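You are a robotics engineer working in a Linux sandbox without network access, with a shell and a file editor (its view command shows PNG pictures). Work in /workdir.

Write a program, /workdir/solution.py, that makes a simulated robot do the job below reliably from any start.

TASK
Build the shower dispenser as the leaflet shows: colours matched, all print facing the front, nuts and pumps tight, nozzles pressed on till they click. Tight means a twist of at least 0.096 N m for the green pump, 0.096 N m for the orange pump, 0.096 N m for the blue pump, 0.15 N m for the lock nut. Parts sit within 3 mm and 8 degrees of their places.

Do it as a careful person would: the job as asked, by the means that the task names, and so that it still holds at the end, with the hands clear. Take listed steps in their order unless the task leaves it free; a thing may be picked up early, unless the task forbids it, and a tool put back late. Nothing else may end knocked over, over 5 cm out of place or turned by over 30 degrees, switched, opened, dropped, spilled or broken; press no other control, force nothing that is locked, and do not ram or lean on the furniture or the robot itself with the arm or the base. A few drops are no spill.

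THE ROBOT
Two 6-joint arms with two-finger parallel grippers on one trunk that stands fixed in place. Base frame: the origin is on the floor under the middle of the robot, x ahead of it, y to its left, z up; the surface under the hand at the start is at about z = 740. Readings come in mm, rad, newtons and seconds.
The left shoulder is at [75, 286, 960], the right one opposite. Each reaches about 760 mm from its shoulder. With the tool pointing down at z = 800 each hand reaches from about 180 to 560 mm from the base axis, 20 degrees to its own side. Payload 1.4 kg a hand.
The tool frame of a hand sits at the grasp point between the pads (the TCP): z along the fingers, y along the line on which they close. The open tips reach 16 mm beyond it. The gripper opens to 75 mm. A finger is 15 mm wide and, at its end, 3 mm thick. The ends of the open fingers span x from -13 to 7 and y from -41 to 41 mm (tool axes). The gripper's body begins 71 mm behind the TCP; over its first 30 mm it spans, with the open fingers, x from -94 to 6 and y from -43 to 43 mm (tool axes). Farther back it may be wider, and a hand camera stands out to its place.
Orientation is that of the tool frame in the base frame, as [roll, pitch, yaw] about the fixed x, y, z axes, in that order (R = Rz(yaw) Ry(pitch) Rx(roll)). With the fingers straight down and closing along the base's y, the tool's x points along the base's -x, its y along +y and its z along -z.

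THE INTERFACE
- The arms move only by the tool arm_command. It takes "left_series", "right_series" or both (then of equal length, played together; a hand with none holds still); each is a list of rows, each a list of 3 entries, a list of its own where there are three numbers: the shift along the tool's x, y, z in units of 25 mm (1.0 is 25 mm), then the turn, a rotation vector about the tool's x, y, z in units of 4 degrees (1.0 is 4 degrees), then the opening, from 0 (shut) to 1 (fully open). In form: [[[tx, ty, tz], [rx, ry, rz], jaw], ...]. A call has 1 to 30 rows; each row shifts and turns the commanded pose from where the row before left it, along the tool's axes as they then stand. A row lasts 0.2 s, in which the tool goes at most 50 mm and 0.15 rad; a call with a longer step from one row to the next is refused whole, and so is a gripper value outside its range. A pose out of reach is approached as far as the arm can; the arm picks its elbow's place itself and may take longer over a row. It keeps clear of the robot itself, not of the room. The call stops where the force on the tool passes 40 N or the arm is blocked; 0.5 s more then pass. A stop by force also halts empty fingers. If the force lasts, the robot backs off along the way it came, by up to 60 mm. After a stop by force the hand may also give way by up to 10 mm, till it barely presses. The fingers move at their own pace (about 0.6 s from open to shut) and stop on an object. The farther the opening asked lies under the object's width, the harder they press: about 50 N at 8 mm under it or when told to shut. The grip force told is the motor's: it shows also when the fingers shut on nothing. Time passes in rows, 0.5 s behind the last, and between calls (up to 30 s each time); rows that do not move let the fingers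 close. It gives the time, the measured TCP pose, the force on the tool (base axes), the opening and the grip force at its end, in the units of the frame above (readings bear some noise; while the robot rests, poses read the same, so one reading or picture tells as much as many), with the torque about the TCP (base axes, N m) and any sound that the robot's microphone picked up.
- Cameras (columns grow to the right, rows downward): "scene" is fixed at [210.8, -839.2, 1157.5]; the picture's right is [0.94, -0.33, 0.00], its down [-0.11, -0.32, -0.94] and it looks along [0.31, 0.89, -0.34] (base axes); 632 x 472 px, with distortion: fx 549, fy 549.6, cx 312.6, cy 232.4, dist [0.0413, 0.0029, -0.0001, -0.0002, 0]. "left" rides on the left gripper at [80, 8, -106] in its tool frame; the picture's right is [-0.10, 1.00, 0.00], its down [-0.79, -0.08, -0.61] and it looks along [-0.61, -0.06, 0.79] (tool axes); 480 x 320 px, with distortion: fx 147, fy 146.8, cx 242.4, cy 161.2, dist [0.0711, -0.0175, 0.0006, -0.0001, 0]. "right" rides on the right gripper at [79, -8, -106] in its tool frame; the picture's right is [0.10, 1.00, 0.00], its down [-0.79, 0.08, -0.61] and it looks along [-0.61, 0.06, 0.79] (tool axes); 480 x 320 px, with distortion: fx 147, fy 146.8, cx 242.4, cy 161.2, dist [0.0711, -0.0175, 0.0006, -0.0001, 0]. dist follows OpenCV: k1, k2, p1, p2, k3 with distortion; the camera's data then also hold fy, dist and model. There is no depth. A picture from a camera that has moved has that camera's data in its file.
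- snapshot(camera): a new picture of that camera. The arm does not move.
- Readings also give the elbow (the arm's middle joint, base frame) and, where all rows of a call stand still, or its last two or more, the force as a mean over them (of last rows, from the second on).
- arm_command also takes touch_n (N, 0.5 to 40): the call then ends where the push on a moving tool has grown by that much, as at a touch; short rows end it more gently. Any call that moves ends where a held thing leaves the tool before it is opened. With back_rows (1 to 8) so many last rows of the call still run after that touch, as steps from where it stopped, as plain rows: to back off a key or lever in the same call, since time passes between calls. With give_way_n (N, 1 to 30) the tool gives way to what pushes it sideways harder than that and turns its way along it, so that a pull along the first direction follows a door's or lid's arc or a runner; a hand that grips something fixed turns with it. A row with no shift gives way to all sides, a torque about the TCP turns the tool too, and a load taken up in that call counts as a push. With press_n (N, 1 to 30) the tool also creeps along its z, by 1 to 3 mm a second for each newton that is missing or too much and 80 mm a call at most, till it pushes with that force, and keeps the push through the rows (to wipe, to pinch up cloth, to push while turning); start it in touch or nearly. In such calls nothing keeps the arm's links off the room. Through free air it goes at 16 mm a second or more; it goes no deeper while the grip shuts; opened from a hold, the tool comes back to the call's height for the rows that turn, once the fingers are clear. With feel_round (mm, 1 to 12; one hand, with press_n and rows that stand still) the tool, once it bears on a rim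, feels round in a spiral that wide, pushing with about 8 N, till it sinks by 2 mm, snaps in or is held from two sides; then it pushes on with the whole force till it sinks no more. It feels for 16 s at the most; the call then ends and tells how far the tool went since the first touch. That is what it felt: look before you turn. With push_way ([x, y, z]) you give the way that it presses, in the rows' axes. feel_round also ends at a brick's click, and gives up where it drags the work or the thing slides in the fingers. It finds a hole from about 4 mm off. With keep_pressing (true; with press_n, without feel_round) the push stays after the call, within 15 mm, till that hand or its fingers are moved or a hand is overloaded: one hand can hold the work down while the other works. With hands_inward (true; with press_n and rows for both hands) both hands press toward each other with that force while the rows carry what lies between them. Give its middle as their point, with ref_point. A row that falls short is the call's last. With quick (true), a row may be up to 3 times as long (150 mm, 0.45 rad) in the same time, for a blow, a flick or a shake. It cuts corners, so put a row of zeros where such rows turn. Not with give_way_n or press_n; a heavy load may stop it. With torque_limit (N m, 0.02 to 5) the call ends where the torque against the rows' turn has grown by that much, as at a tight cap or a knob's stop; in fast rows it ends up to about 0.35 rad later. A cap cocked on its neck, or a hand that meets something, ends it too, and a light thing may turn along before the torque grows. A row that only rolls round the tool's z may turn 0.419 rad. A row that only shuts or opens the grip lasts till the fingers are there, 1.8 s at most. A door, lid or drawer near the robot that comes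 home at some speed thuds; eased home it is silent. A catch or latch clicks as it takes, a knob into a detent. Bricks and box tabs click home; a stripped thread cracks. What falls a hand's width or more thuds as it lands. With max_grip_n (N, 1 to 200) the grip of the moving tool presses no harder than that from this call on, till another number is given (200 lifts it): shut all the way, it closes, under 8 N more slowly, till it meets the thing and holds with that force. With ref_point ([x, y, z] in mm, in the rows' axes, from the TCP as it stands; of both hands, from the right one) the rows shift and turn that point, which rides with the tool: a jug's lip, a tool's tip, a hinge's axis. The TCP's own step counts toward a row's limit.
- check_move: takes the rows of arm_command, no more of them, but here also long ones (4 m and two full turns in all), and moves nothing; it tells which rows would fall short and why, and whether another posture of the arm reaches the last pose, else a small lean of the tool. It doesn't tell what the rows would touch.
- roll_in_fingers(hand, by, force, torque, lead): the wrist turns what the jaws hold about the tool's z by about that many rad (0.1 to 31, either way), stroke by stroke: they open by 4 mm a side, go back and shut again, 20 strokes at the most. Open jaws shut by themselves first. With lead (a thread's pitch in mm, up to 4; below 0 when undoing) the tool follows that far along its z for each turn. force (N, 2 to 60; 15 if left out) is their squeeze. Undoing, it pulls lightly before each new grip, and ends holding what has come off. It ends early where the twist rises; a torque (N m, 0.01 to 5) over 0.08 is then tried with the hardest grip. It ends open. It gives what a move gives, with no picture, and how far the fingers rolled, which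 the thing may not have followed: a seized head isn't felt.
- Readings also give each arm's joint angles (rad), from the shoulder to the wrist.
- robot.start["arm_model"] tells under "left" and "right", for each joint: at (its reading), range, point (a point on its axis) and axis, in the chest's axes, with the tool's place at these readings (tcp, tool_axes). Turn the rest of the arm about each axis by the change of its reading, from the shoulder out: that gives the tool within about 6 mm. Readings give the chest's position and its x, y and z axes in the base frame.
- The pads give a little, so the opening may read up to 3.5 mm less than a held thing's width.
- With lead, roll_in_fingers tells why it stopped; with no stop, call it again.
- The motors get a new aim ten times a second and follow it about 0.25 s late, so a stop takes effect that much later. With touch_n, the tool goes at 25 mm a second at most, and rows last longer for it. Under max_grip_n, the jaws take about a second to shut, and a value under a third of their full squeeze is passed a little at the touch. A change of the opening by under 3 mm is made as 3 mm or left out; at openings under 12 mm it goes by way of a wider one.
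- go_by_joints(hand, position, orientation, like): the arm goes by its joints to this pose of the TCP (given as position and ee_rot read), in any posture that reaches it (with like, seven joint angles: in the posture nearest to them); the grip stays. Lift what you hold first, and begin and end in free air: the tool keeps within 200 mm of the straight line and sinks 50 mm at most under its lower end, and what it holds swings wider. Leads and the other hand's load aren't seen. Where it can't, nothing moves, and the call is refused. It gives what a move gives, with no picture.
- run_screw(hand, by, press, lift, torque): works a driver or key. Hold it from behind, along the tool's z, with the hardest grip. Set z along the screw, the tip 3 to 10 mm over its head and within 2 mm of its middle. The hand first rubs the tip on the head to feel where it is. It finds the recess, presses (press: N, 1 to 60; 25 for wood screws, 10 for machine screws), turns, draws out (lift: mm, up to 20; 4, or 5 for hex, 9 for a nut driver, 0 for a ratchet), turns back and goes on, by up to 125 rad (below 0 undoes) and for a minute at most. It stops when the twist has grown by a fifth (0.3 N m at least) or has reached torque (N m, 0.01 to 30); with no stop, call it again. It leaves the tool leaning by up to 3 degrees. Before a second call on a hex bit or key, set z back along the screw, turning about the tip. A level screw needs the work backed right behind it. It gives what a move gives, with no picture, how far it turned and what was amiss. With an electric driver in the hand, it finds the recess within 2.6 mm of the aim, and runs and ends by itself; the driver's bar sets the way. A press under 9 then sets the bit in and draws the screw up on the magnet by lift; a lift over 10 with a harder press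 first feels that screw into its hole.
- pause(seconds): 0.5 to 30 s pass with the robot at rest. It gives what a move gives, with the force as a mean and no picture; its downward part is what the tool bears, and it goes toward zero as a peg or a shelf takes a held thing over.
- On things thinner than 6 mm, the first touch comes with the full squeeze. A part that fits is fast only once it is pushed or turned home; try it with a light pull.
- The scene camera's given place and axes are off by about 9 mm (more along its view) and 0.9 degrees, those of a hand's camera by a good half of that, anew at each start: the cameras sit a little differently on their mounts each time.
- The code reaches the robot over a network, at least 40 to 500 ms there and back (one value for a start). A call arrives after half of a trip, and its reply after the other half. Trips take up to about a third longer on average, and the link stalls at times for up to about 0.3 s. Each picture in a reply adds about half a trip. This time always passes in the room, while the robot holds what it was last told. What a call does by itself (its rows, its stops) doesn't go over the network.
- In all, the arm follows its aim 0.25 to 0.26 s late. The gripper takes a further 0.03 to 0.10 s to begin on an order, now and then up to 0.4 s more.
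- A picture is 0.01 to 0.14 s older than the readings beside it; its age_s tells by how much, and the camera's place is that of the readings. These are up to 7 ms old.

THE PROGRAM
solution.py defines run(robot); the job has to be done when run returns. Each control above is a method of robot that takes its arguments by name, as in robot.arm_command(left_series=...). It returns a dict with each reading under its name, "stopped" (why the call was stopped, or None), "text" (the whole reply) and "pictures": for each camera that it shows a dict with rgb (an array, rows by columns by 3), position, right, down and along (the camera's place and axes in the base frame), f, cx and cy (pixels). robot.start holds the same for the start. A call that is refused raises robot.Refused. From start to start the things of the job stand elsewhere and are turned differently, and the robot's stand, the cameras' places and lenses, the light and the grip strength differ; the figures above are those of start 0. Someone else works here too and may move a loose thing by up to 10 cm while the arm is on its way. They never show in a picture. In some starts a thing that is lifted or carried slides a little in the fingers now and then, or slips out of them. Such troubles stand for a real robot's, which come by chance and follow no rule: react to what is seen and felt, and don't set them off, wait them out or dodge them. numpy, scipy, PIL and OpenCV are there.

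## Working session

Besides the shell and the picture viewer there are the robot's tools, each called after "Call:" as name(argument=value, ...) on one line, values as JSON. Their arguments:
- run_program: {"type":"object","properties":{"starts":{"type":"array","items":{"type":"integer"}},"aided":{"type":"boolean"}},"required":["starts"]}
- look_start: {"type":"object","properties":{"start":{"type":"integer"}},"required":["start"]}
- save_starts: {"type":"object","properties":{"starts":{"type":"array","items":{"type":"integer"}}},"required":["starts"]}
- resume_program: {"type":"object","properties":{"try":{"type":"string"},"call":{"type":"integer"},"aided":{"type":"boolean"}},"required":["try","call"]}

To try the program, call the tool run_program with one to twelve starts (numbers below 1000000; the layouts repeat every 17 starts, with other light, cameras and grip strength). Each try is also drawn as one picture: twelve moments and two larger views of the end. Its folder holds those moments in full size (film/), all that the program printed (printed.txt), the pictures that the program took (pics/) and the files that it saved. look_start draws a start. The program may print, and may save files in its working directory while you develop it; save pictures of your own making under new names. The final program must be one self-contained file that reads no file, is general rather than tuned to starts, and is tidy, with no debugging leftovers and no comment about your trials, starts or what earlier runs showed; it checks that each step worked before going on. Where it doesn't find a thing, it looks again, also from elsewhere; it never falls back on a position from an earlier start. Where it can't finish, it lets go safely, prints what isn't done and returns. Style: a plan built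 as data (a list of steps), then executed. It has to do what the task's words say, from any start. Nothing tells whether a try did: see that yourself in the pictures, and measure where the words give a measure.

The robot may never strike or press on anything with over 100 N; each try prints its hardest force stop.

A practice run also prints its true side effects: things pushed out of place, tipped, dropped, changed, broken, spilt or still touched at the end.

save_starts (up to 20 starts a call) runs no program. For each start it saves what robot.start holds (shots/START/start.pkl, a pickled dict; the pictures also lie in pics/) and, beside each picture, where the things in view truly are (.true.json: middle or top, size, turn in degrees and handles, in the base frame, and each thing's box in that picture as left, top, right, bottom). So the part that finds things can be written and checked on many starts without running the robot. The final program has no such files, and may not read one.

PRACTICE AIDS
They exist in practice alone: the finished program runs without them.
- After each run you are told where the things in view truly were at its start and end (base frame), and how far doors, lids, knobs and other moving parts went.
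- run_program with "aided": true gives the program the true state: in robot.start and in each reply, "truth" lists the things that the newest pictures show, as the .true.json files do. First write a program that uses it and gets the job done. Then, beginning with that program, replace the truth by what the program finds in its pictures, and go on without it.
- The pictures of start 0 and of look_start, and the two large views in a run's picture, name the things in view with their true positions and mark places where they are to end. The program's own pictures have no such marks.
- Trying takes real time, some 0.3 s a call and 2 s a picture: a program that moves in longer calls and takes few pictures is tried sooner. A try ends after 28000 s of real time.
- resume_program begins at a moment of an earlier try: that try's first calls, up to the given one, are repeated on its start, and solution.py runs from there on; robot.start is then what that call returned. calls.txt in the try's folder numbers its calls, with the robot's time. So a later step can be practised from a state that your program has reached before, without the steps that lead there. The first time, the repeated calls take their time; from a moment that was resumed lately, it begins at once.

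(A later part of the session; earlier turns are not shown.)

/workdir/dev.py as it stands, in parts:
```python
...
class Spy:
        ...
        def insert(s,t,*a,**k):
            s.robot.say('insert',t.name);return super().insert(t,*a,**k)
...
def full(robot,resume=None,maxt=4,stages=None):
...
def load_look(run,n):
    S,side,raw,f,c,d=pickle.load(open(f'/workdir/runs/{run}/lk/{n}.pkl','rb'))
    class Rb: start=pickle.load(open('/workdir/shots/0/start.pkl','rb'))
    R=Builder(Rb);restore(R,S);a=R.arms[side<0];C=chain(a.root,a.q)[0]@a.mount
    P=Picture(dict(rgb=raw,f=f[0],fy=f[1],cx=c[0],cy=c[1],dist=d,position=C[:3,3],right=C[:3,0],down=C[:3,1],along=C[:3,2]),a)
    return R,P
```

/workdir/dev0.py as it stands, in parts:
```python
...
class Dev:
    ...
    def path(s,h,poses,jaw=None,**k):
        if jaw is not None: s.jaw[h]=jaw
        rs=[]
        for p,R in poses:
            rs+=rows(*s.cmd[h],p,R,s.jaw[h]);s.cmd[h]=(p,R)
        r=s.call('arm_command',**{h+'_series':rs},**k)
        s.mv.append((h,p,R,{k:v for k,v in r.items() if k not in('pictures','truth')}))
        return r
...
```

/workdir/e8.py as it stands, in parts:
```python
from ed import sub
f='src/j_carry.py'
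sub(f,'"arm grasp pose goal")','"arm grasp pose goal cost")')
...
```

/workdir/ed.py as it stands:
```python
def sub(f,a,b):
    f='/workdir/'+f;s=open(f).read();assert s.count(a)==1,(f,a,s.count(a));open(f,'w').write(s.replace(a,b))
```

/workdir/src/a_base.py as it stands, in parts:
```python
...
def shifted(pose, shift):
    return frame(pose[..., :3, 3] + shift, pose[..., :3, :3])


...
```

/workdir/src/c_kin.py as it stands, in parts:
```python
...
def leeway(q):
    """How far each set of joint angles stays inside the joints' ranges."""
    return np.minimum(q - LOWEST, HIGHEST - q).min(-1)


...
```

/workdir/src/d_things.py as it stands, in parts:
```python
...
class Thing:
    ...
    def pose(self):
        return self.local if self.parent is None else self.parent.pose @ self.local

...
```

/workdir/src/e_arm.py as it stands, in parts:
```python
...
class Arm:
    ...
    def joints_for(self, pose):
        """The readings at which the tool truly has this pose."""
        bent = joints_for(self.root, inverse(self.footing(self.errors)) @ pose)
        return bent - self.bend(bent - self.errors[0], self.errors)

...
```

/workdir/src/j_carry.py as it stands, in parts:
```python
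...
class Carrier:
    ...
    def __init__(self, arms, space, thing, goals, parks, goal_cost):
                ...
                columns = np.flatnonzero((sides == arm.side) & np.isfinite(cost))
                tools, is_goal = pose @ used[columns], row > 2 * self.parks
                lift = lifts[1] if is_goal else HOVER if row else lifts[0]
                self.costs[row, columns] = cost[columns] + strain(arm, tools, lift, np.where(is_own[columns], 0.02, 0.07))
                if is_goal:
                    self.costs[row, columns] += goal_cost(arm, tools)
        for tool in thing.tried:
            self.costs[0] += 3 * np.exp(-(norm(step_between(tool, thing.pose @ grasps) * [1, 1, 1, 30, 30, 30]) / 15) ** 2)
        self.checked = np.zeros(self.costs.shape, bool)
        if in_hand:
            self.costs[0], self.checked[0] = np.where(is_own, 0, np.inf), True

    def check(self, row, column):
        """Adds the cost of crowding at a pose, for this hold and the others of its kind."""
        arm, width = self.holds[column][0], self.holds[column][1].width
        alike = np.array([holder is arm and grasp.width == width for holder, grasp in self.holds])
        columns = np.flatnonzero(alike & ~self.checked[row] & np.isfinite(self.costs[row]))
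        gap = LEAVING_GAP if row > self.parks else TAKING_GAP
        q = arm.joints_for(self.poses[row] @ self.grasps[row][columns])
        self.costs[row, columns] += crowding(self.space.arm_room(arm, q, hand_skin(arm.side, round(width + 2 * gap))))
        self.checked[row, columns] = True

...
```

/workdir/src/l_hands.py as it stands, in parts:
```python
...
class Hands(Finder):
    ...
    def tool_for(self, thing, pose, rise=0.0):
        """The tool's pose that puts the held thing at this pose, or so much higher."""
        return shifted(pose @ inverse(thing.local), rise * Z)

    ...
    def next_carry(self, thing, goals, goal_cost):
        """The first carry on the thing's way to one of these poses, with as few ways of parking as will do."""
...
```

```bash
cd /workdir; python3 dry.py "[1]" 7 2>&1 | cut -c1-200; python3 - <<'EOF'
import sys; sys.path.insert(0,'/workdir')
from dev import *
import glob
n=max(int(os.path.basename(f)[:-4]) for f in glob.glob('runs/024_start171/lk/*.pkl'))
R,P=load_look('024_start171',n);t=R.things['bar'];st=PLAN[3][0]
try: c=R.next_carry(t,R.things['stand'].pose@st.seats,no_cost);print(c.goal,c.cost)
except Trouble as e: print(e)
print(t.parent.name,leeway(t.parent.joints_for(R.tool_for(t,R.things['stand'].pose@st.seats,45))))
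EOF
cat > solution.py <<'EOF'
import sys; sys.path.insert(0,'/workdir')
from dev import *
def run(robot): full(robot,maxt=7)
EOF
cp -r src old/src_025
```

```text
1 777s 101pics cpu11 gfla:R25 ofla:R25 bfla:R35 gnam:R45 onam:R45 bnam:R45 bar:R10 fnut:R10 wR0/232 snut:R10 wR0/232 gpum:R30 wR0/225 opum:R30 wR0/232 bpum:R30 wR0/232 gnoz:R10 soft2.8 onoz:R20 soft3.
None 5.587903585014095
right [0.34 0.41]
```

```bash
cd /workdir; cat > e13.py <<'EOF'
from ed import sub
f='src/j_carry.py'
sub(f,'''        self.checked = np.zeros(self.costs.shape, bool)
''','''        self.checked, self.grace = np.zeros(self.costs.shape, bool), np.outer(2.5 * is_own, Z)
''')
sub(f,'arm.joints_for(self.poses[row] @ self.grasps[row][columns])','arm.joints_for(shifted(self.poses[row] @ self.grasps[row][columns], self.grace[columns]))')
EOF
PYTHONPATH=. python3 e13.py; python3 - <<'EOF'
import sys; sys.path.insert(0,'/workdir')
from dev import *
import glob
n=max(int(os.path.basename(f)[:-4]) for f in glob.glob('runs/024_start171/lk/*.pkl'))
R,P=load_look('024_start171',n);t=R.things['bar'];st=PLAN[3][0]
c=R.next_carry(t,R.things['stand'].pose@st.seats,no_cost);print(c.goal,c.cost)
EOF
rm -r old/src_025; cp -r src old/src_025
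```

```text
1 3.5890382032173225
```

Call:
run_program(starts=[1020,1022,1023,1025,1026,1028,1029,1031,1032,1033,1035,1036], aided=true)

```text
start 1020: the program ran to its end; ended at 1129 s after 530 calls; force stops 2, the hardest at 48 N; side effects: hk nozzle green is still touched; picture: runs/025_start1020/film.png
truly, at the start (base frame, mm): dispenser stand middle [494.0, -27.0, 806.0], turned 118.0 degrees; green flask middle [272.0, 368.0, 805.0], turned -168.0 degrees; green nameplate middle [400.0, 155.0, 758.0], turned -90.0 degrees; orange flask middle [558.0, 228.0, 805.0], turned 85.0 degrees; orange nameplate middle [400.0, 305.0, 758.0], turned -90.0 degrees; blue flask middle [300.0, 276.0, 805.0], turned 62.0 degrees; blue nameplate middle [400.0, 230.0, 758.0], turned -90.0 degrees; lock bar middle [325.0, -50.0, 753.0], turned -90.0 degrees; green pump middle [555.0, -375.0, 817.0], turned -90.0 degrees; green nozzle middle [463.0, -318.0, 749.0], turned -90.0 degrees; orange pump middle [555.0, -265.0, 817.0], turned -90.0 degrees; orange nozzle middle [473.0, -382.0, 749.0], turned -128.0 degrees; blue pump middle [555.0, -320.0, 817.0], turned -90.0 degrees; blue nozzle middle [485.0, -191.0, 749.0], turned 54.0 degrees; lock nut middle [354.0, -227.0, 748.0], turned -84.0 degrees; lock nut middle [405.0, -246.0, 748.0], turned -120.0 degrees
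truly, at the end (base frame, mm): dispenser stand middle [426.0, -148.0, 806.0], turned -64.0 degrees; green flask middle [405.0, -90.0, 811.0], turned -63.0 degrees; green nameplate middle [369.0, -107.0, 760.0], turned -64.0 degrees; orange flask middle [433.0, -145.0, 811.0], turned -65.0 degrees; orange nameplate middle [396.0, -162.0, 760.0], turned -64.0 degrees; blue flask middle [460.0, -200.0, 811.0], turned -65.0 degrees; blue nameplate middle [423.0, -218.0, 760.0], turned -64.0 degrees; lock bar middle [432.0, -145.0, 856.0], turned -64.0 degrees; green pump middle [405.0, -90.0, 831.0], turned 6.0 degrees; green nozzle middle [398.0, -104.0, 899.0], turned -27.0 degrees; orange pump middle [433.0, -145.0, 831.0], turned -43.0 degrees; orange nozzle middle [473.0, -382.0, 749.0], turned -128.0 degrees; blue pump middle [460.0, -200.0, 831.0], turned -37.0 degrees; blue nozzle middle [476.0, -271.0, 749.0], turned 115.0 degrees; lock nut middle [386.0, -49.0, 867.0], turned -44.0 degrees; lock nut middle [479.0, -240.0, 867.0], turned -55.0 degrees
first nut, attempt 1: the arm was stopped: stopped in row 17 (left hand): the held thing left the tool; the commanded pose is now the measured one
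green nozzle, attempt 1: the green nozzle did not click
green nozzle, attempt 2: the arm was stopped: stopped in row 10 (right hand): the force on the tool passed its limit at 48 N (the readings are from after the stop); the commanded pose is now the measured one
green nozzle, attempt 3: the arm was stopped: stopped in row 6 (right hand): the force on the tool passed its limit at 44 N (the readings are from after the stop); the commanded pose is now the measured one
orange nozzle, attempt 1: the green nozzle has swung in the fingers
orange nozzle, attempt 2: the green nozzle has swung in the fingers
gave up

start 1022: the program ran to its end; ended at 921 s after 405 calls; force stops 0; side effects: none; picture: runs/025_start1022/film.png
truly, at the start (base frame, mm): dispenser stand middle [479.0, 7.0, 806.0], turned 77.0 degrees; green flask middle [640.0, 275.0, 805.0], turned 37.0 degrees; green nameplate middle [400.0, 205.0, 758.0], turned -90.0 degrees; orange flask middle [615.0, 142.0, 805.0], turned -66.0 degrees; orange nameplate middle [400.0, 355.0, 758.0], turned -90.0 degrees; blue flask middle [590.0, -113.0, 805.0], turned -97.0 degrees; blue nameplate middle [400.0, 280.0, 758.0], turned -90.0 degrees; lock bar middle [327.0, 3.0, 753.0], turned -91.0 degrees; green pump middle [555.0, -325.0, 817.0], turned -90.0 degrees; green nozzle middle [387.0, -165.0, 749.0], turned 71.0 degrees; orange pump middle [555.0, -215.0, 817.0], turned -90.0 degrees; orange nozzle middle [450.0, -278.0, 749.0], turned -59.0 degrees; blue pump middle [555.0, -270.0, 817.0], turned -90.0 degrees; blue nozzle middle [463.0, -212.0, 749.0], turned -101.0 degrees; lock nut middle [314.0, -186.0, 748.0], turned -124.0 degrees; lock nut middle [391.0, -321.0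, 748.0], turned -95.0 degrees
truly, at the end (base frame, mm): dispenser stand middle [479.0, 7.0, 806.0], turned 77.0 degrees; green flask middle [640.0, 275.0, 805.0], turned 37.0 degrees; green nameplate middle [400.0, 205.0, 758.0], turned -90.0 degrees; orange flask middle [615.0, 142.0, 805.0], turned -66.0 degrees; orange nameplate middle [400.0, 355.0, 758.0], turned -90.0 degrees; blue flask middle [590.0, -113.0, 805.0], turned -97.0 degrees; blue nameplate middle [400.0, 280.0, 758.0], turned -90.0 degrees; lock bar middle [327.0, 3.0, 753.0], turned -91.0 degrees; green pump middle [555.0, -325.0, 817.0], turned -90.0 degrees; green nozzle middle [387.0, -165.0, 749.0], turned 71.0 degrees; orange pump middle [555.0, -215.0, 817.0], turned -90.0 degrees; orange nozzle middle [450.0, -278.0, 749.0], turned -59.0 degrees; blue pump middle [555.0, -270.0, 817.0], turned -90.0 degrees; blue nozzle middle [463.0, -212.0, 749.0], turned -101.0 degrees; lock nut middle [314.0, -186.0, 748.0], turned -124.0 degrees
stand, attempt 1: the stand was not found
stand, attempt 2: the stand was not found
stand, attempt 3: the stand was not found
stand, attempt 4: the stand was not found
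stand, attempt 5: the stand was not found
stand, attempt 6: the stand was not found
gave up

start 1023: the program ran to its end; ended at 1547 s after 712 calls; force stops 0; side effects: none; picture: runs/025_start1023/film.png
truly, at the start (base frame, mm): dispenser stand middle [512.0, -106.0, 806.0], turned 97.0 degrees; green flask middle [528.0, 136.0, 805.0], turned 19.0 degrees; green nameplate middle [400.0, 105.0, 758.0], turned -90.0 degrees; orange flask middle [331.0, 280.0, 805.0], turned 97.0 degrees; orange nameplate middle [400.0, 255.0, 758.0], turned -90.0 degrees; blue flask middle [291.0, 171.0, 805.0], turned -113.0 degrees; blue nameplate middle [400.0, 180.0, 758.0], turned -90.0 degrees; lock bar middle [325.0, -100.0, 753.0], turned -90.0 degrees; green pump middle [555.0, -425.0, 817.0], turned -90.0 degrees; green nozzle middle [347.0, -353.0, 749.0], turned -112.0 degrees; orange pump middle [555.0, -315.0, 817.0], turned -90.0 degrees; orange nozzle middle [350.0, -452.0, 749.0], turned 31.0 degrees; blue pump middle [555.0, -370.0, 817.0], turned -90.0 degrees; blue nozzle middle [483.0, -331.0, 749.0], turned -85.0 degrees; lock nut middle [413.0, -217.0, 748.0], turned 179.0 degrees; lock nut middle [275.0, -351.0, 748.0], turned -118.0 degrees
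truly, at the end (base frame, mm): dispenser stand middle [465.0, -112.0, 806.0], turned -92.0 degrees; green flask middle [476.0, -51.0, 811.0], turned -92.0 degrees; green nameplate middle [435.0, -49.0, 760.0], turned -93.0 degrees; orange flask middle [473.0, -113.0, 811.0], turned -92.0 degrees; orange nameplate middle [432.0, -111.0, 760.0], turned -92.0 degrees; blue flask middle [470.0, -175.0, 811.0], turned -93.0 degrees; blue nameplate middle [429.0, -172.0, 760.0], turned -92.0 degrees; lock bar middle [473.0, -114.0, 856.0], turned -93.0 degrees; green pump middle [476.0, -51.0, 831.0], turned -51.0 degrees; orange pump middle [473.0, -113.0, 831.0], turned -57.0 degrees; blue pump middle [470.0, -175.0, 831.0], turned -69.0 degrees; blue nozzle middle [458.0, -176.0, 897.0], turned -88.0 degrees; lock nut middle [468.0, -219.0, 867.0], turned 95.0 degrees
orange nameplate, attempt 1: the orange nameplate did not go all the way down
first nut, attempt 1: the fingers lost the thing that they were to turn
first nut, attempt 2: the arm was stopped: stopped in row 9 (right hand): the held thing left the tool; the commanded pose is now the measured one
second nut, attempt 1: the fingers did not close on the second nut
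orange pump, attempt 1: the arm was stopped: stopped in row 12 (right hand): the held thing left the tool; the commanded pose is now the measured one
orange pump, attempt 2: the arm was stopped: stopped in row 11 (right hand): the held thing left the tool; the commanded pose is now the measured one
left 0

start 1025: the program ran to its end; ended at 1604 s after 647 calls; force stops 0; side effects: none; picture: runs/025_start1025/film.png
truly, at the start (base frame, mm): dispenser stand middle [534.0, -89.0, 806.0], turned 177.0 degrees; green flask middle [270.0, 159.0, 805.0], turned -9.0 degrees; green nameplate middle [400.0, 155.0, 758.0], turned -90.0 degrees; orange flask middle [605.0, 214.0, 805.0], turned -17.0 degrees; orange nameplate middle [400.0, 305.0, 758.0], turned -90.0 degrees; blue flask middle [351.0, 400.0, 805.0], turned -31.0 degrees; blue nameplate middle [400.0, 230.0, 758.0], turned -90.0 degrees; lock bar middle [325.0, -50.0, 753.0], turned -90.0 degrees; green pump middle [555.0, -375.0, 817.0], turned -90.0 degrees; green nozzle middle [463.0, -325.0, 749.0], turned -109.0 degrees; orange pump middle [555.0, -265.0, 817.0], turned -90.0 degrees; orange nozzle middle [387.0, -380.0, 749.0], turned -105.0 degrees; blue pump middle [555.0, -320.0, 817.0], turned -90.0 degrees; blue nozzle middle [339.0, -210.0, 749.0], turned -105.0 degrees; lock nut middle [409.0, -227.0, 748.0], turned -84.0 degrees; lock nut middle [472.0, -215.0, 748.0], turned 133.0 degrees
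truly, at the end (base frame, mm): dispenser stand middle [456.0, -46.0, 806.0], turned -94.0 degrees; green flask middle [468.0, 15.0, 811.0], turned -94.0 degrees; green nameplate middle [426.0, 17.0, 760.0], turned -94.0 degrees; orange flask middle [464.0, -47.0, 811.0], turned -94.0 degrees; orange nameplate middle [423.0, -45.0, 760.0], turned -94.0 degrees; blue flask middle [460.0, -109.0, 811.0], turned -94.0 degrees; blue nameplate middle [419.0, -106.0, 760.0], turned -94.0 degrees; lock bar middle [464.0, -48.0, 856.0], turned -94.0 degrees; green pump middle [468.0, 15.0, 831.0], turned -36.0 degrees; green nozzle middle [456.0, 17.0, 897.0], turned -97.0 degrees; orange pump middle [464.0, -47.0, 831.0], turned -65.0 degrees; orange nozzle middle [453.0, -46.0, 897.0], turned -94.0 degrees; blue pump middle [460.0, -109.0, 831.0], turned -55.0 degrees; blue nozzle middle [449.0, -107.0, 897.0], turned -95.0 degrees; lock nut middle [471.0, 59.0, 867.0], turned -52.0 degrees; lock nut middle [457.0, -153.0, 867.0], turned 67.0 degrees
green nameplate, attempt 1: the green nameplate is not in its place
green nameplate, attempt 2: the green nameplate did not go all the way down
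left 0

start 1026: the program ran to its end; ended at 1433 s after 715 calls; force stops 0; side effects: none; picture: runs/025_start1026/film.png
truly, at the start (base frame, mm): dispenser stand middle [546.0, -35.0, 806.0], turned 114.0 degrees; green flask middle [659.0, 268.0, 805.0], turned 167.0 degrees; green nameplate middle [400.0, 155.0, 758.0], turned -90.0 degrees; orange flask middle [570.0, 260.0, 805.0], turned -120.0 degrees; orange nameplate middle [400.0, 305.0, 758.0], turned -90.0 degrees; blue flask middle [479.0, 219.0, 805.0], turned 95.0 degrees; blue nameplate middle [400.0, 230.0, 758.0], turned -90.0 degrees; lock bar middle [328.0, -49.0, 753.0], turned -89.0 degrees; green pump middle [555.0, -375.0, 817.0], turned -90.0 degrees; green nozzle middle [437.0, -213.0, 749.0], turned -80.0 degrees; orange pump middle [555.0, -265.0, 817.0], turned -90.0 degrees; orange nozzle middle [478.0, -304.0, 749.0], turned -75.0 degrees; blue pump middle [555.0, -320.0, 817.0], turned -90.0 degrees; blue nozzle middle [460.0, -260.0, 749.0], turned -90.0 degrees; lock nut middle [399.0, -167.0, 748.0], turned -10.0 degrees; lock nut middle [351.0, -251.0, 748.0], turned -78.0 degrees
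truly, at the end (base frame, mm): dispenser stand middle [484.0, -17.0, 806.0], turned -89.0 degrees; green flask middle [492.0, 45.0, 811.0], turned -90.0 degrees; green nameplate middle [451.0, 44.0, 760.0], turned -89.0 degrees; orange flask middle [492.0, -17.0, 811.0], turned -89.0 degrees; orange nameplate middle [451.0, -18.0, 760.0], turned -89.0 degrees; blue flask middle [493.0, -79.0, 811.0], turned -89.0 degrees; blue nameplate middle [452.0, -80.0, 760.0], turned -89.0 degrees; lock bar middle [493.0, -17.0, 856.0], turned -89.0 degrees; green pump middle [492.0, 45.0, 831.0], turned -45.0 degrees; green nozzle middle [480.0, 44.0, 898.0], turned -86.0 degrees; orange pump middle [492.0, -17.0, 831.0], turned -56.0 degrees; orange nozzle middle [480.0, -18.0, 900.0], turned -86.0 degrees; blue pump middle [493.0, -79.0, 831.0], turned -60.0 degrees; blue nozzle middle [482.0, -80.0, 898.0], turned -85.0 degrees; lock nut middle [491.0, 89.0, 867.0], turned 26.0 degrees; lock nut middle [493.0, -123.0, 867.0], turned -60.0 degrees
blue pump, attempt 1: the blue pump is not on its thread
blue pump, attempt 2: the blue pump is not on its thread
blue pump, attempt 3: the arm was stopped: stopped in row 1 (right hand): the held thing left the tool; the commanded pose is now the measured one
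orange nozzle, attempt 1: the orange nozzle did not click
orange nozzle, attempt 2: the orange nozzle did not click
left 0

start 1028: the program ran to its end; ended at 1314 s after 526 calls; force stops 0; side effects: hk plate orange is still touched; picture: runs/025_start1028/film.png
truly, at the start (base frame, mm): dispenser stand middle [574.0, 77.0, 806.0], turned 62.0 degrees; green flask middle [750.0, 352.0, 805.0], turned 162.0 degrees; green nameplate middle [450.0, 255.0, 758.0], turned -90.0 degrees; orange flask middle [333.0, 388.0, 805.0], turned -90.0 degrees; orange nameplate middle [450.0, 405.0, 758.0], turned -90.0 degrees; blue flask middle [594.0, 324.0, 805.0], turned 173.0 degrees; blue nameplate middle [450.0, 330.0, 758.0], turned -90.0 degrees; lock bar middle [375.0, 50.0, 753.0], turned -90.0 degrees; green pump middle [605.0, -275.0, 817.0], turned -90.0 degrees; green nozzle middle [450.0, -206.0, 749.0], turned -20.0 degrees; orange pump middle [605.0, -165.0, 817.0], turned -90.0 degrees; orange nozzle middle [511.0, -282.0, 749.0], turned -94.0 degrees; blue pump middle [605.0, -220.0, 817.0], turned -90.0 degrees; blue nozzle middle [438.0, -102.0, 749.0], turned -86.0 degrees; lock nut middle [447.0, -42.0, 748.0], turned -59.0 degrees; lock nut middle [338.0, -185.0, 748.0], turned -2.0 degrees
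truly, at the end (base frame, mm): dispenser stand middle [484.0, 75.0, 806.0], turned -89.0 degrees; green flask middle [491.0, 137.0, 811.0], turned -90.0 degrees; green nameplate middle [525.0, 258.0, 742.0], turned -91.0 degrees; orange flask middle [493.0, 75.0, 811.0], turned -89.0 degrees; orange nameplate middle [451.0, 76.0, 791.0], turned -89.0 degrees; blue flask middle [494.0, 13.0, 811.0], turned -89.0 degrees; blue nameplate middle [450.0, 330.0, 758.0], turned -90.0 degrees; lock bar middle [375.0, 50.0, 753.0], turned -90.0 degrees; green pump middle [605.0, -275.0, 817.0], turned -90.0 degrees; green nozzle middle [450.0, -206.0, 749.0], turned -20.0 degrees; orange pump middle [605.0, -165.0, 817.0], turned -90.0 degrees; orange nozzle middle [511.0, -282.0, 749.0], turned -94.0 degrees; blue pump middle [605.0, -220.0, 817.0], turned -90.0 degrees; blue nozzle middle [438.0, -102.0, 749.0], turned -86.0 degrees; lock nut middle [431.0, -43.0, 748.0], turned -62.0 degrees; leaflet middle [806.0, 57.0, 873.0], turned -87.0 degrees
blue flask, attempt 1: the blue flask did not go in
blue flask, attempt 2: the blue flask did not go in
blue flask, attempt 3: the blue flask did not go in
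green nameplate, attempt 1: the green nameplate did not go all the way down
green nameplate, attempt 2: the green nameplate is not in its place
green nameplate, attempt 3: the green nameplate did not go all the way down
gave up

start 1029: the program ran to its end; ended at 1440 s after 722 calls; force stops 0; side effects: none; picture: runs/025_start1029/film.png
truly, at the start (base frame, mm): dispenser stand middle [453.0, 64.0, 806.0], turned 14.0 degrees; green flask middle [448.0, 256.0, 805.0], turned -45.0 degrees; green nameplate middle [350.0, 255.0, 758.0], turned -90.0 degrees; orange flask middle [358.0, 512.0, 805.0], turned 177.0 degrees; orange nameplate middle [350.0, 405.0, 758.0], turned -90.0 degrees; blue flask middle [505.0, 461.0, 805.0], turned 103.0 degrees; blue nameplate middle [350.0, 330.0, 758.0], turned -90.0 degrees; lock bar middle [275.0, 50.0, 753.0], turned -90.0 degrees; green pump middle [505.0, -275.0, 817.0], turned -90.0 degrees; green nozzle middle [338.0, -246.0, 749.0], turned -103.0 degrees; orange pump middle [505.0, -165.0, 817.0], turned -90.0 degrees; orange nozzle middle [404.0, -293.0, 749.0], turned -126.0 degrees; blue pump middle [505.0, -220.0, 817.0], turned -90.0 degrees; blue nozzle middle [526.0, -49.0, 749.0], turned -12.0 degrees; lock nut middle [374.0, -91.0, 748.0], turned -105.0 degrees; lock nut middle [360.0, -155.0, 748.0], turned -123.0 degrees
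truly, at the end (base frame, mm): dispenser stand middle [446.0, 71.0, 806.0], turned -88.0 degrees; green flask middle [452.0, 133.0, 811.0], turned -88.0 degrees; green nameplate middle [411.0, 132.0, 760.0], turned -89.0 degrees; orange flask middle [454.0, 71.0, 811.0], turned -89.0 degrees; orange nameplate middle [413.0, 71.0, 760.0], turned -88.0 degrees; blue flask middle [455.0, 9.0, 811.0], turned -88.0 degrees; blue nameplate middle [414.0, 9.0, 760.0], turned -88.0 degrees; lock bar middle [453.0, 70.0, 856.0], turned -88.0 degrees; green pump middle [452.0, 133.0, 831.0], turned -40.0 degrees; green nozzle middle [440.0, 133.0, 898.0], turned -87.0 degrees; orange pump middle [454.0, 71.0, 831.0], turned -63.0 degrees; orange nozzle middle [442.0, 71.0, 897.0], turned -89.0 degrees; blue pump middle [455.0, 9.0, 831.0], turned -59.0 degrees; blue nozzle middle [444.0, 8.0, 900.0], turned -89.0 degrees; lock nut middle [451.0, 177.0, 867.0], turned -134.0 degrees; lock nut middle [457.0, -35.0, 867.0], turned -128.0 degrees
orange nameplate, attempt 1: the orange nameplate did not go all the way down
orange nameplate, attempt 2: the orange nameplate did not go all the way down
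first nut, attempt 1: the fingers did not get round the first nut
left 0

start 1031: the program ran to its end; ended at 986 s after 432 calls; force stops 0; side effects: none; picture: runs/025_start1031/film.png
truly, at the start (base frame, mm): dispenser stand middle [439.0, -151.0, 806.0], turned 165.0 degrees; green flask middle [458.0, 4.0, 805.0], turned 28.0 degrees; green nameplate middle [300.0, 105.0, 758.0], turned -90.0 degrees; orange flask middle [559.0, 324.0, 805.0], turned -73.0 degrees; orange nameplate middle [300.0, 255.0, 758.0], turned -90.0 degrees; blue flask middle [419.0, 123.0, 805.0], turned 85.0 degrees; blue nameplate middle [300.0, 180.0, 758.0], turned -90.0 degrees; lock bar middle [225.0, -100.0, 753.0], turned -90.0 degrees; green pump middle [455.0, -425.0, 817.0], turned -90.0 degrees; green nozzle middle [370.0, -369.0, 749.0], turned -88.0 degrees; orange pump middle [455.0, -315.0, 817.0], turned -90.0 degrees; orange nozzle middle [365.0, -465.0, 749.0], turned -106.0 degrees; blue pump middle [455.0, -370.0, 817.0], turned -90.0 degrees; blue nozzle middle [322.0, -291.0, 749.0], turned -162.0 degrees; lock nut middle [255.0, -278.0, 748.0], turned -64.0 degrees; lock nut middle [300.0, -363.0, 748.0], turned -110.0 degrees
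truly, at the end (base frame, mm): dispenser stand middle [419.0, -85.0, 806.0], turned -92.0 degrees; green flask middle [429.0, -23.0, 811.0], turned -92.0 degrees; green nameplate middle [387.0, -23.0, 760.0], turned -92.0 degrees; orange flask middle [427.0, -86.0, 811.0], turned -92.0 degrees; orange nameplate middle [385.0, -85.0, 760.0], turned -92.0 degrees; blue flask middle [425.0, -147.0, 811.0], turned -92.0 degrees; blue nameplate middle [384.0, -146.0, 760.0], turned -92.0 degrees; lock bar middle [426.0, -86.0, 856.0], turned -91.0 degrees; green pump middle [455.0, -425.0, 817.0], turned -90.0 degrees; green nozzle middle [370.0, -369.0, 749.0], turned -88.0 degrees; orange pump middle [455.0, -315.0, 817.0], turned -90.0 degrees; orange nozzle middle [365.0, -465.0, 749.0], turned -106.0 degrees; blue pump middle [455.0, -370.0, 817.0], turned -90.0 degrees; blue nozzle middle [322.0, -291.0, 749.0], turned -162.0 degrees; lock nut middle [255.0, -278.0, 748.0], turned -64.0 degrees; lock nut middle [300.0, -363.0, 748.0], turned -110.0 degrees
green nameplate, attempt 1: the green nameplate did not go all the way down
green nameplate, attempt 2: the green nameplate did not go all the way down
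bar, attempt 1: the fingers did not get round the bar
bar, attempt 2: the fingers did not get round the bar
bar, attempt 3: arm_command was refused: row 10 steps farther than a row can; nothing moved
bar, attempt 4: the fingers did not get round the bar
gave up

start 1032: the program ran to its end; ended at 1238 s after 612 calls; force stops 0; side effects: none; picture: runs/025_start1032/film.png
truly, at the start (base frame, mm): dispenser stand middle [579.0, -64.0, 806.0], turned -162.0 degrees; green flask middle [591.0, 248.0, 805.0], turned -73.0 degrees; green nameplate middle [450.0, 155.0, 758.0], turned -90.0 degrees; orange flask middle [371.0, 211.0, 805.0], turned 8.0 degrees; orange nameplate middle [450.0, 305.0, 758.0], turned -90.0 degrees; blue flask middle [361.0, 119.0, 805.0], turned 134.0 degrees; blue nameplate middle [450.0, 230.0, 758.0], turned -90.0 degrees; lock bar middle [375.0, -50.0, 753.0], turned -90.0 degrees; green pump middle [605.0, -375.0, 817.0], turned -90.0 degrees; green nozzle middle [426.0, -310.0, 749.0], turned -114.0 degrees; orange pump middle [605.0, -265.0, 817.0], turned -90.0 degrees; orange nozzle middle [516.0, -341.0, 749.0], turned -117.0 degrees; blue pump middle [605.0, -320.0, 817.0], turned -90.0 degrees; blue nozzle middle [498.0, -280.0, 749.0], turned -107.0 degrees; lock nut middle [473.0, -215.0, 748.0], turned -160.0 degrees; lock nut middle [441.0, -373.0, 748.0], turned -103.0 degrees
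truly, at the end (base frame, mm): dispenser stand middle [489.0, -48.0, 806.0], turned -89.0 degrees; green flask middle [495.0, 14.0, 811.0], turned -89.0 degrees; green nameplate middle [455.0, 14.0, 760.0], turned -89.0 degrees; orange flask middle [497.0, -48.0, 811.0], turned -90.0 degrees; orange nameplate middle [456.0, -48.0, 760.0], turned -89.0 degrees; blue flask middle [497.0, -109.0, 811.0], turned -90.0 degrees; blue nameplate middle [456.0, -110.0, 760.0], turned -90.0 degrees; lock bar middle [496.0, -46.0, 856.0], turned -89.0 degrees; green pump middle [495.0, 14.0, 831.0], turned -46.0 degrees; green nozzle middle [484.0, 15.0, 898.0], turned -91.0 degrees; orange pump middle [497.0, -48.0, 831.0], turned -68.0 degrees; orange nozzle middle [485.0, -47.0, 898.0], turned -92.0 degrees; blue pump middle [497.0, -109.0, 831.0], turned -73.0 degrees; blue nozzle middle [486.0, -109.0, 897.0], turned -92.0 degrees; lock nut middle [495.0, 59.0, 867.0], turned -167.0 degrees; lock nut middle [498.0, -153.0, 867.0], turned -91.0 degrees
left 0

start 1033: the program ran to its end; ended at 761 s after 361 calls; force stops 0; side effects: none; picture: runs/025_start1033/film.png
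truly, at the start (base frame, mm): dispenser stand middle [469.0, -44.0, 806.0], turned 90.0 degrees; green flask middle [404.0, 150.0, 805.0], turned -48.0 degrees; green nameplate middle [300.0, 105.0, 758.0], turned -90.0 degrees; orange flask middle [232.0, 195.0, 805.0], turned 136.0 degrees; orange nameplate middle [300.0, 255.0, 758.0], turned -90.0 degrees; blue flask middle [335.0, -192.0, 805.0], turned -111.0 degrees; blue nameplate middle [300.0, 180.0, 758.0], turned -90.0 degrees; lock bar middle [225.0, -100.0, 753.0], turned -90.0 degrees; green pump middle [455.0, -425.0, 817.0], turned -90.0 degrees; green nozzle middle [345.0, -365.0, 749.0], turned -62.0 degrees; orange pump middle [455.0, -315.0, 817.0], turned -90.0 degrees; orange nozzle middle [256.0, -459.0, 749.0], turned -94.0 degrees; blue pump middle [455.0, -370.0, 817.0], turned -90.0 degrees; blue nozzle middle [394.0, -259.0, 749.0], turned -57.0 degrees; lock nut middle [292.0, -312.0, 748.0], turned 132.0 degrees; lock nut middle [229.0, -271.0, 748.0], turned -122.0 degrees
truly, at the end (base frame, mm): dispenser stand middle [466.0, -35.0, 806.0], turned -89.0 degrees; green flask middle [474.0, 27.0, 811.0], turned -89.0 degrees; green nameplate middle [432.0, 27.0, 760.0], turned -89.0 degrees; orange flask middle [474.0, -36.0, 811.0], turned -90.0 degrees; orange nameplate middle [433.0, -36.0, 760.0], turned -89.0 degrees; blue flask middle [475.0, -97.0, 811.0], turned -89.0 degrees; blue nameplate middle [433.0, -97.0, 760.0], turned -89.0 degrees; lock bar middle [225.0, -100.0, 753.0], turned -90.0 degrees; green pump middle [455.0, -425.0, 817.0], turned -90.0 degrees; green nozzle middle [345.0, -365.0, 749.0], turned -62.0 degrees; orange pump middle [455.0, -315.0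, 817.0], turned -90.0 degrees; orange nozzle middle [256.0, -459.0, 749.0], turned -94.0 degrees; blue pump middle [455.0, -370.0, 817.0], turned -90.0 degrees; blue nozzle middle [394.0, -259.0, 749.0], turned -57.0 degrees; lock nut middle [292.0, -312.0, 748.0], turned 132.0 degrees; lock nut middle [229.0, -271.0, 748.0], turned -122.0 degrees
stand, attempt 1: the stand slipped out of the fingers
bar, attempt 1: the fingers did not get round the bar
bar, attempt 2: the fingers did not get round the bar
bar, attempt 3: the fingers did not get round the bar
bar, attempt 4: the fingers did not get round the bar
bar, attempt 5: the fingers did not get round the bar
gave up

start 1035: the program ran to its end; ended at 455 s after 229 calls; force stops 0; side effects: hk flask green is still touched; picture: runs/025_start1035/film.png
truly, at the start (base frame, mm): dispenser stand middle [503.0, -16.0, 806.0], turned -87.0 degrees; green flask middle [277.0, 215.0, 782.0], turned 146.0 degrees; green nameplate middle [300.0, 83.0, 758.0], turned -90.0 degrees; orange flask middle [373.0, 123.0, 805.0], turned 75.0 degrees; orange nameplate middle [302.0, 254.0, 758.0], turned -90.0 degrees; blue flask middle [354.0, -172.0, 805.0], turned 13.0 degrees; blue nameplate middle [302.0, 154.0, 758.0], turned -90.0 degrees; lock bar middle [225.0, -100.0, 753.0], turned -90.0 degrees; green pump middle [455.0, -425.0, 817.0], turned -90.0 degrees; green nozzle middle [346.0, -382.0, 749.0], turned -71.0 degrees; orange pump middle [455.0, -315.0, 817.0], turned -90.0 degrees; orange nozzle middle [280.0, -465.0, 749.0], turned -106.0 degrees; blue pump middle [455.0, -370.0, 817.0], turned -90.0 degrees; blue nozzle middle [319.0, -238.0, 749.0], turned -63.0 degrees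; lock nut middle [283.0, -286.0, 748.0], turned -98.0 degrees; lock nut middle [244.0, -416.0, 748.0], turned 82.0 degrees
truly, at the end (base frame, mm): dispenser stand middle [478.0, -31.0, 806.0], turned -90.0 degrees; green flask middle [266.0, 203.0, 789.0], turned -32.0 degrees; green nameplate middle [300.0, 83.0, 758.0], turned -90.0 degrees; orange flask middle [486.0, -31.0, 811.0], turned -91.0 degrees; orange nameplate middle [302.0, 254.0, 758.0], turned -90.0 degrees; blue flask middle [486.0, -93.0, 811.0], turned -89.0 degrees; blue nameplate middle [298.0, 147.0, 758.0], turned -90.0 degrees; lock bar middle [225.0, -100.0, 753.0], turned -90.0 degrees; green pump middle [455.0, -425.0, 817.0], turned -90.0 degrees; green nozzle middle [346.0, -382.0, 749.0], turned -71.0 degrees; orange pump middle [455.0, -315.0, 817.0], turned -90.0 degrees; orange nozzle middle [280.0, -465.0, 749.0], turned -106.0 degrees; blue pump middle [455.0, -370.0, 817.0], turned -90.0 degrees; blue nozzle middle [319.0, -238.0, 749.0], turned -63.0 degrees; lock nut middle [283.0, -286.0, 748.0], turned -98.0 degrees; lock nut middle [244.0, -416.0, 748.0], turned 82.0 degrees
green flask, attempt 1: the fingers did not close on the green flask
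green flask, attempt 2: no grasp takes the green flask to its place
green flask, attempt 3: no grasp takes the green flask to its place
green flask, attempt 4: no grasp takes the green flask to its place
green flask, attempt 5: the fingers did not get round the green flask
green flask, attempt 6: no grasp takes the green flask to its place
gave up

start 1036: the program ran to its end; ended at 661 s after 307 calls; force stops 0; side effects: none; picture: runs/025_start1036/film.png
truly, at the start (base frame, mm): dispenser stand middle [371.0, -42.0, 806.0], turned -93.0 degrees; green flask middle [240.0, 227.0, 805.0], turned -165.0 degrees; green nameplate middle [350.0, 155.0, 758.0], turned -90.0 degrees; orange flask middle [549.0, 60.0, 805.0], turned 164.0 degrees; orange nameplate middle [350.0, 305.0, 758.0], turned -90.0 degrees; blue flask middle [452.0, 330.0, 805.0], turned -28.0 degrees; blue nameplate middle [350.0, 230.0, 758.0], turned -90.0 degrees; lock bar middle [275.0, -50.0, 753.0], turned -90.0 degrees; green pump middle [505.0, -375.0, 817.0], turned -90.0 degrees; green nozzle middle [438.0, -222.0, 749.0], turned -97.0 degrees; orange pump middle [505.0, -265.0, 817.0], turned -90.0 degrees; orange nozzle middle [314.0, -314.0, 749.0], turned -55.0 degrees; blue pump middle [505.0, -320.0, 817.0], turned -90.0 degrees; blue nozzle middle [522.0, -179.0, 749.0], turned 88.0 degrees; lock nut middle [236.0, -226.0, 748.0], turned -110.0 degrees; lock nut middle [319.0, -231.0, 748.0], turned -125.0 degrees
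truly, at the end (base frame, mm): dispenser stand middle [409.0, -38.0, 806.0], turned -88.0 degrees; green flask middle [415.0, 23.0, 811.0], turned -88.0 degrees; green nameplate middle [383.0, 23.0, 760.0], turned -87.0 degrees; orange flask middle [417.0, -38.0, 811.0], turned -89.0 degrees; orange nameplate middle [377.0, -40.0, 760.0], turned -87.0 degrees; blue flask middle [420.0, -100.0, 811.0], turned -88.0 degrees; blue nameplate middle [379.0, -102.0, 760.0], turned -88.0 degrees; lock bar middle [275.0, -50.0, 753.0], turned -90.0 degrees; green pump middle [505.0, -375.0, 817.0], turned -90.0 degrees; green nozzle middle [438.0, -222.0, 749.0], turned -97.0 degrees; orange pump middle [505.0, -265.0, 817.0], turned -90.0 degrees; orange nozzle middle [314.0, -314.0, 749.0], turned -55.0 degrees; blue pump middle [505.0, -320.0, 817.0], turned -90.0 degrees; blue nozzle middle [522.0, -179.0, 749.0], turned 88.0 degrees; lock nut middle [236.0, -226.0, 748.0], turned -110.0 degrees; lock nut middle [319.0, -231.0, 748.0], turned -125.0 degrees
green nameplate, attempt 1: the green nameplate did not go all the way down
green nameplate, attempt 2: the green nameplate is not in its place
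green nameplate, attempt 3: no grasp takes the green nameplate to its place
green nameplate, attempt 4: no grasp takes the green nameplate to its place
green nameplate, attempt 5: no grasp takes the green nameplate to its place
green nameplate, attempt 6: no grasp takes the green nameplate to its place
gave up
```

```bash
cd /workdir; for d in runs/025_*; do echo -n "${d#*start}: "; grep -hE " press " $d/log.txt | sed -E 's/^[^ ]* +press //; s/ \[[^]]*\]$//; s/soft //; s/calls //' | tr '\n' ';' | cut -c1-400; echo; done; grep -h "grope\|slot_in\|TROUBLE\|nam:" runs/025_start1036/log.txt | sed -E 's/ bad.*//; s/ [gob]fla:[^ ]*//g' | cut -c1-150 | head -30
```

```text
1020: False 4.9 3 [-0.7,-0.7,-8.9] [-0.4,1,-0.3];

1022: 
1023: True 3.8 3 [1.3,0.3,-9.7] [-0.3,0.1,-0.2];True 3.9 4 [-0.7,-0.6,-15.4] [-0.2,1.5,-0];True 4.9 2 [-1.8,-0.3,-10.4] [0.1,1.6,0.3];

1025: True 4.4 2 [-0.3,-0.2,-8.1] [-0.3,0.1,0.1];True 3.5 3 [0.7,0.3,-10.3] [-0.3,0.1,0.1];True 3.2 3 [0.6,-0.8,-8.9] [-0.5,0.4,0];

1026: True 3.9 3 [1.1,0.5,-11.3] [0.4,0.5,0];False 4.6 3 [-0.1,-1,-8.1] [-0.3,0.8,-0.1];False 4.7 3 [-1.1,0.1,-4.8] [-0,0.8,-0.2];False 4.7 3 [-2,-0.2,-6.8] [-0.2,0.9,-0.1];True 3.9 3 [1.6,-1.2,-10.5] [-0.2,0.4,-0.4];

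1028: 
1029: True 3.0 3 [-2.9,0.6,-11.5] [0.5,0.5,-0.1];True 3.4 2 [0.1,0.4,-8] [-0.1,-0.2,-0];False 4.1 4 [1.5,-1.2,-10.4] [-0.2,0.8,-0.4];

1031: 
1032: True 4.3 3 [2.6,0.6,-11.1] [0.2,0.4,0.2];True 4.7 3 [-1.1,0.2,-13.5] [-0.4,1.2,-0.1];True 3.9 3 [-0.4,0.6,-12.8] [-0.4,0.9,0];

1033: 
1035: 
1036: 
[132|252]  look l gnam:.98 true[-194.9,-52.2,18]y-2t0 err[-1.8,-0.1,0.5]
[134|254]  look l gnam:.98 true[-194.9,-52.2,18]y-2t0 err[-1.6,-0.1,0.5]
[138|260]  look l gnam:.89 true[-194.9,-50.2,63]y-2t0 err[-1.9,-0.4,1.2]
[140|264]  look l stand:.79 gnam:.79 true[-58.2,-32,51]y0t1 err[-0.7,-0,0.7]
[140|264] slot_in green nameplate
[142|267]  look l stand:.77 gnam:.69 true[-60.2,-33.9,38]y0t8 err[-0.4,-0.8,-0.3]
[144|270]  look l stand:.78 gnam:.63 true[-62.3,-34.8,37]y1t8 err[-0.4,-1.1,-0.5]
[146|274]  look l stand:.67 gnam:.66 true[-58.2,-34,40]y0t8 err[-1.3,-0.9,-0.5]
[147|280]  grope 17 at [-56.2,-36.4,11.9] miss [2,-5.4,-0.5] [-1,-0.1,-1]
[148|283]  grope 8 at [-59.9,-35.8,14.3] miss [5.1,0.6,4.3] [0.2,-1.5,-0]
[153|297] TROUBLE green nameplate the green nameplate did not go all the way down ['attempt', 'set_in', 'push_home']
[155|300]  look l stand:.82 gnam:.72 true[-61.1,-30.9,50]y0t0 err[-0.2,-1.5,-0.3]
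[155|300] slot_in green nameplate
[157|303]  look l stand:.80 gnam:.70 true[-60.2,-33.9,39]y0t8 err[-0.3,-1.3,-0.8]
[159|306]  look l stand:.78 gnam:.69 true[-62.2,-33.8,40]y0t7 err[0.2,-1.2,-0.5]
[161|310]  look l stand:.80 gnam:.68 true[-61.2,-32.9,41]y0t8 err[0.7,-1.9,-0.2]
[162|315]  grope 17 at [-57.5,-34.8,12] miss [0.7,-3.8,-0.4] [-0.5,0.2,-0.1]
[163|318]  grope 8 at [-57.2,-34.7,14.1] miss [7.8,0.1,4.1] [-0.1,-1.3,-0.2]
[170|332]  look l stand:.80 gnam:.00 true[61.3,8.9,71]y0t0 err[0.8,-0.9,0]
[183|363] TROUBLE green nameplate the green nameplate is not in its place ['attempt', 'set_in', 'confirm']
[185|368]  look r gnam:.73 true[-55.9,-25.1,20]y0t0 err[0.2,3.9,-5.5]
[185|368] TROUBLE green nameplate no grasp takes the green nameplate to its place ['attempt', 'set_in', 'bring', 'fetch', 'next_carry']
[189|380]  look l onam:.99 true[-345.8,-47,18]y-2t0 err[-0.8,1.7,-0.2]
[193|386]  look l onam:.91 true[-344.9,-47,61]y-2t0 err[-0.6,1.3,0.9]
[195|390]  look l stand:.77 onam:.89 true[2.9,-32.1,49]y0t2 err[0.6,-0.9,-0.1]
[195|390] slot_in orange nameplate
[197|393]  look l stand:.74 onam:.73 true[-0.2,-35,35]y1t8 err[0.4,-0.6,-0.3]
[199|396]  look l stand:.75 onam:.79 true[1.8,-33.1,39]y1t8 err[0,-0.6,-1]
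[201|400]  look l stand:.75 onam:.79 true[1.8,-35.1,42]y1t8 err[-0.2,-0.6,-0.8]
[202|405]  grope 17 at [6,-34.9,12] miss [2.2,-3.9,-0.4] [-1,0.4,-0.6]
```

```bash
cd /workdir; ls; wc -l src/*; ls runs | tail -20
```

```text
__pycache__
armdata.pkl
cal.py
cal2.py
cams.pkl
cams2.pkl
dev.py
dev0.py
devfit.py
devv.py
dims.pkl
drop.py
dry.py
e1.py
e10.py
e11.py
e12.py
e13.py
e2.py
e3.py
e4.py
e5.py
e6.py
e7.py
e8.py
e9.py
ed.py
errs.py
kin0.py
lay.py
lg.py
lib.py
lk.py
mont.py
old
pics
rect.py
runs
shots
solution.py
src
start0
t1.py
t10.py
t2.py
t3.py
t4.py
t5.py
t6.py
t7.py
t8.py
t9.py
t9b.py
tab.py
tf.py
tf2.py
things.pkl
v
x24.py
   121 src/a_base.py
   134 src/b_shape.py
    73 src/c_kin.py
   245 src/d_things.py
    71 src/e_arm.py
   176 src/f_picture.py
   341 src/g_map.py
    98 src/h_space.py
   173 src/i_rig.py
   140 src/j_carry.py
   152 src/k_find.py
   162 src/l_hands.py
   121 src/m_fit.py
   127 src/n_slide.py
   107 src/o_screw.py
   149 src/p_job.py
  2390 total
024_start171
024_start188
024_start205
024_start222
024_start239
024_start256
024_start273
024_start86
025_start1020
025_start1022
025_start1023
025_start1025
025_start1026
025_start1028
025_start1029
025_start1031
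025_start1032
025_start1033
025_start1035
025_start1036
```

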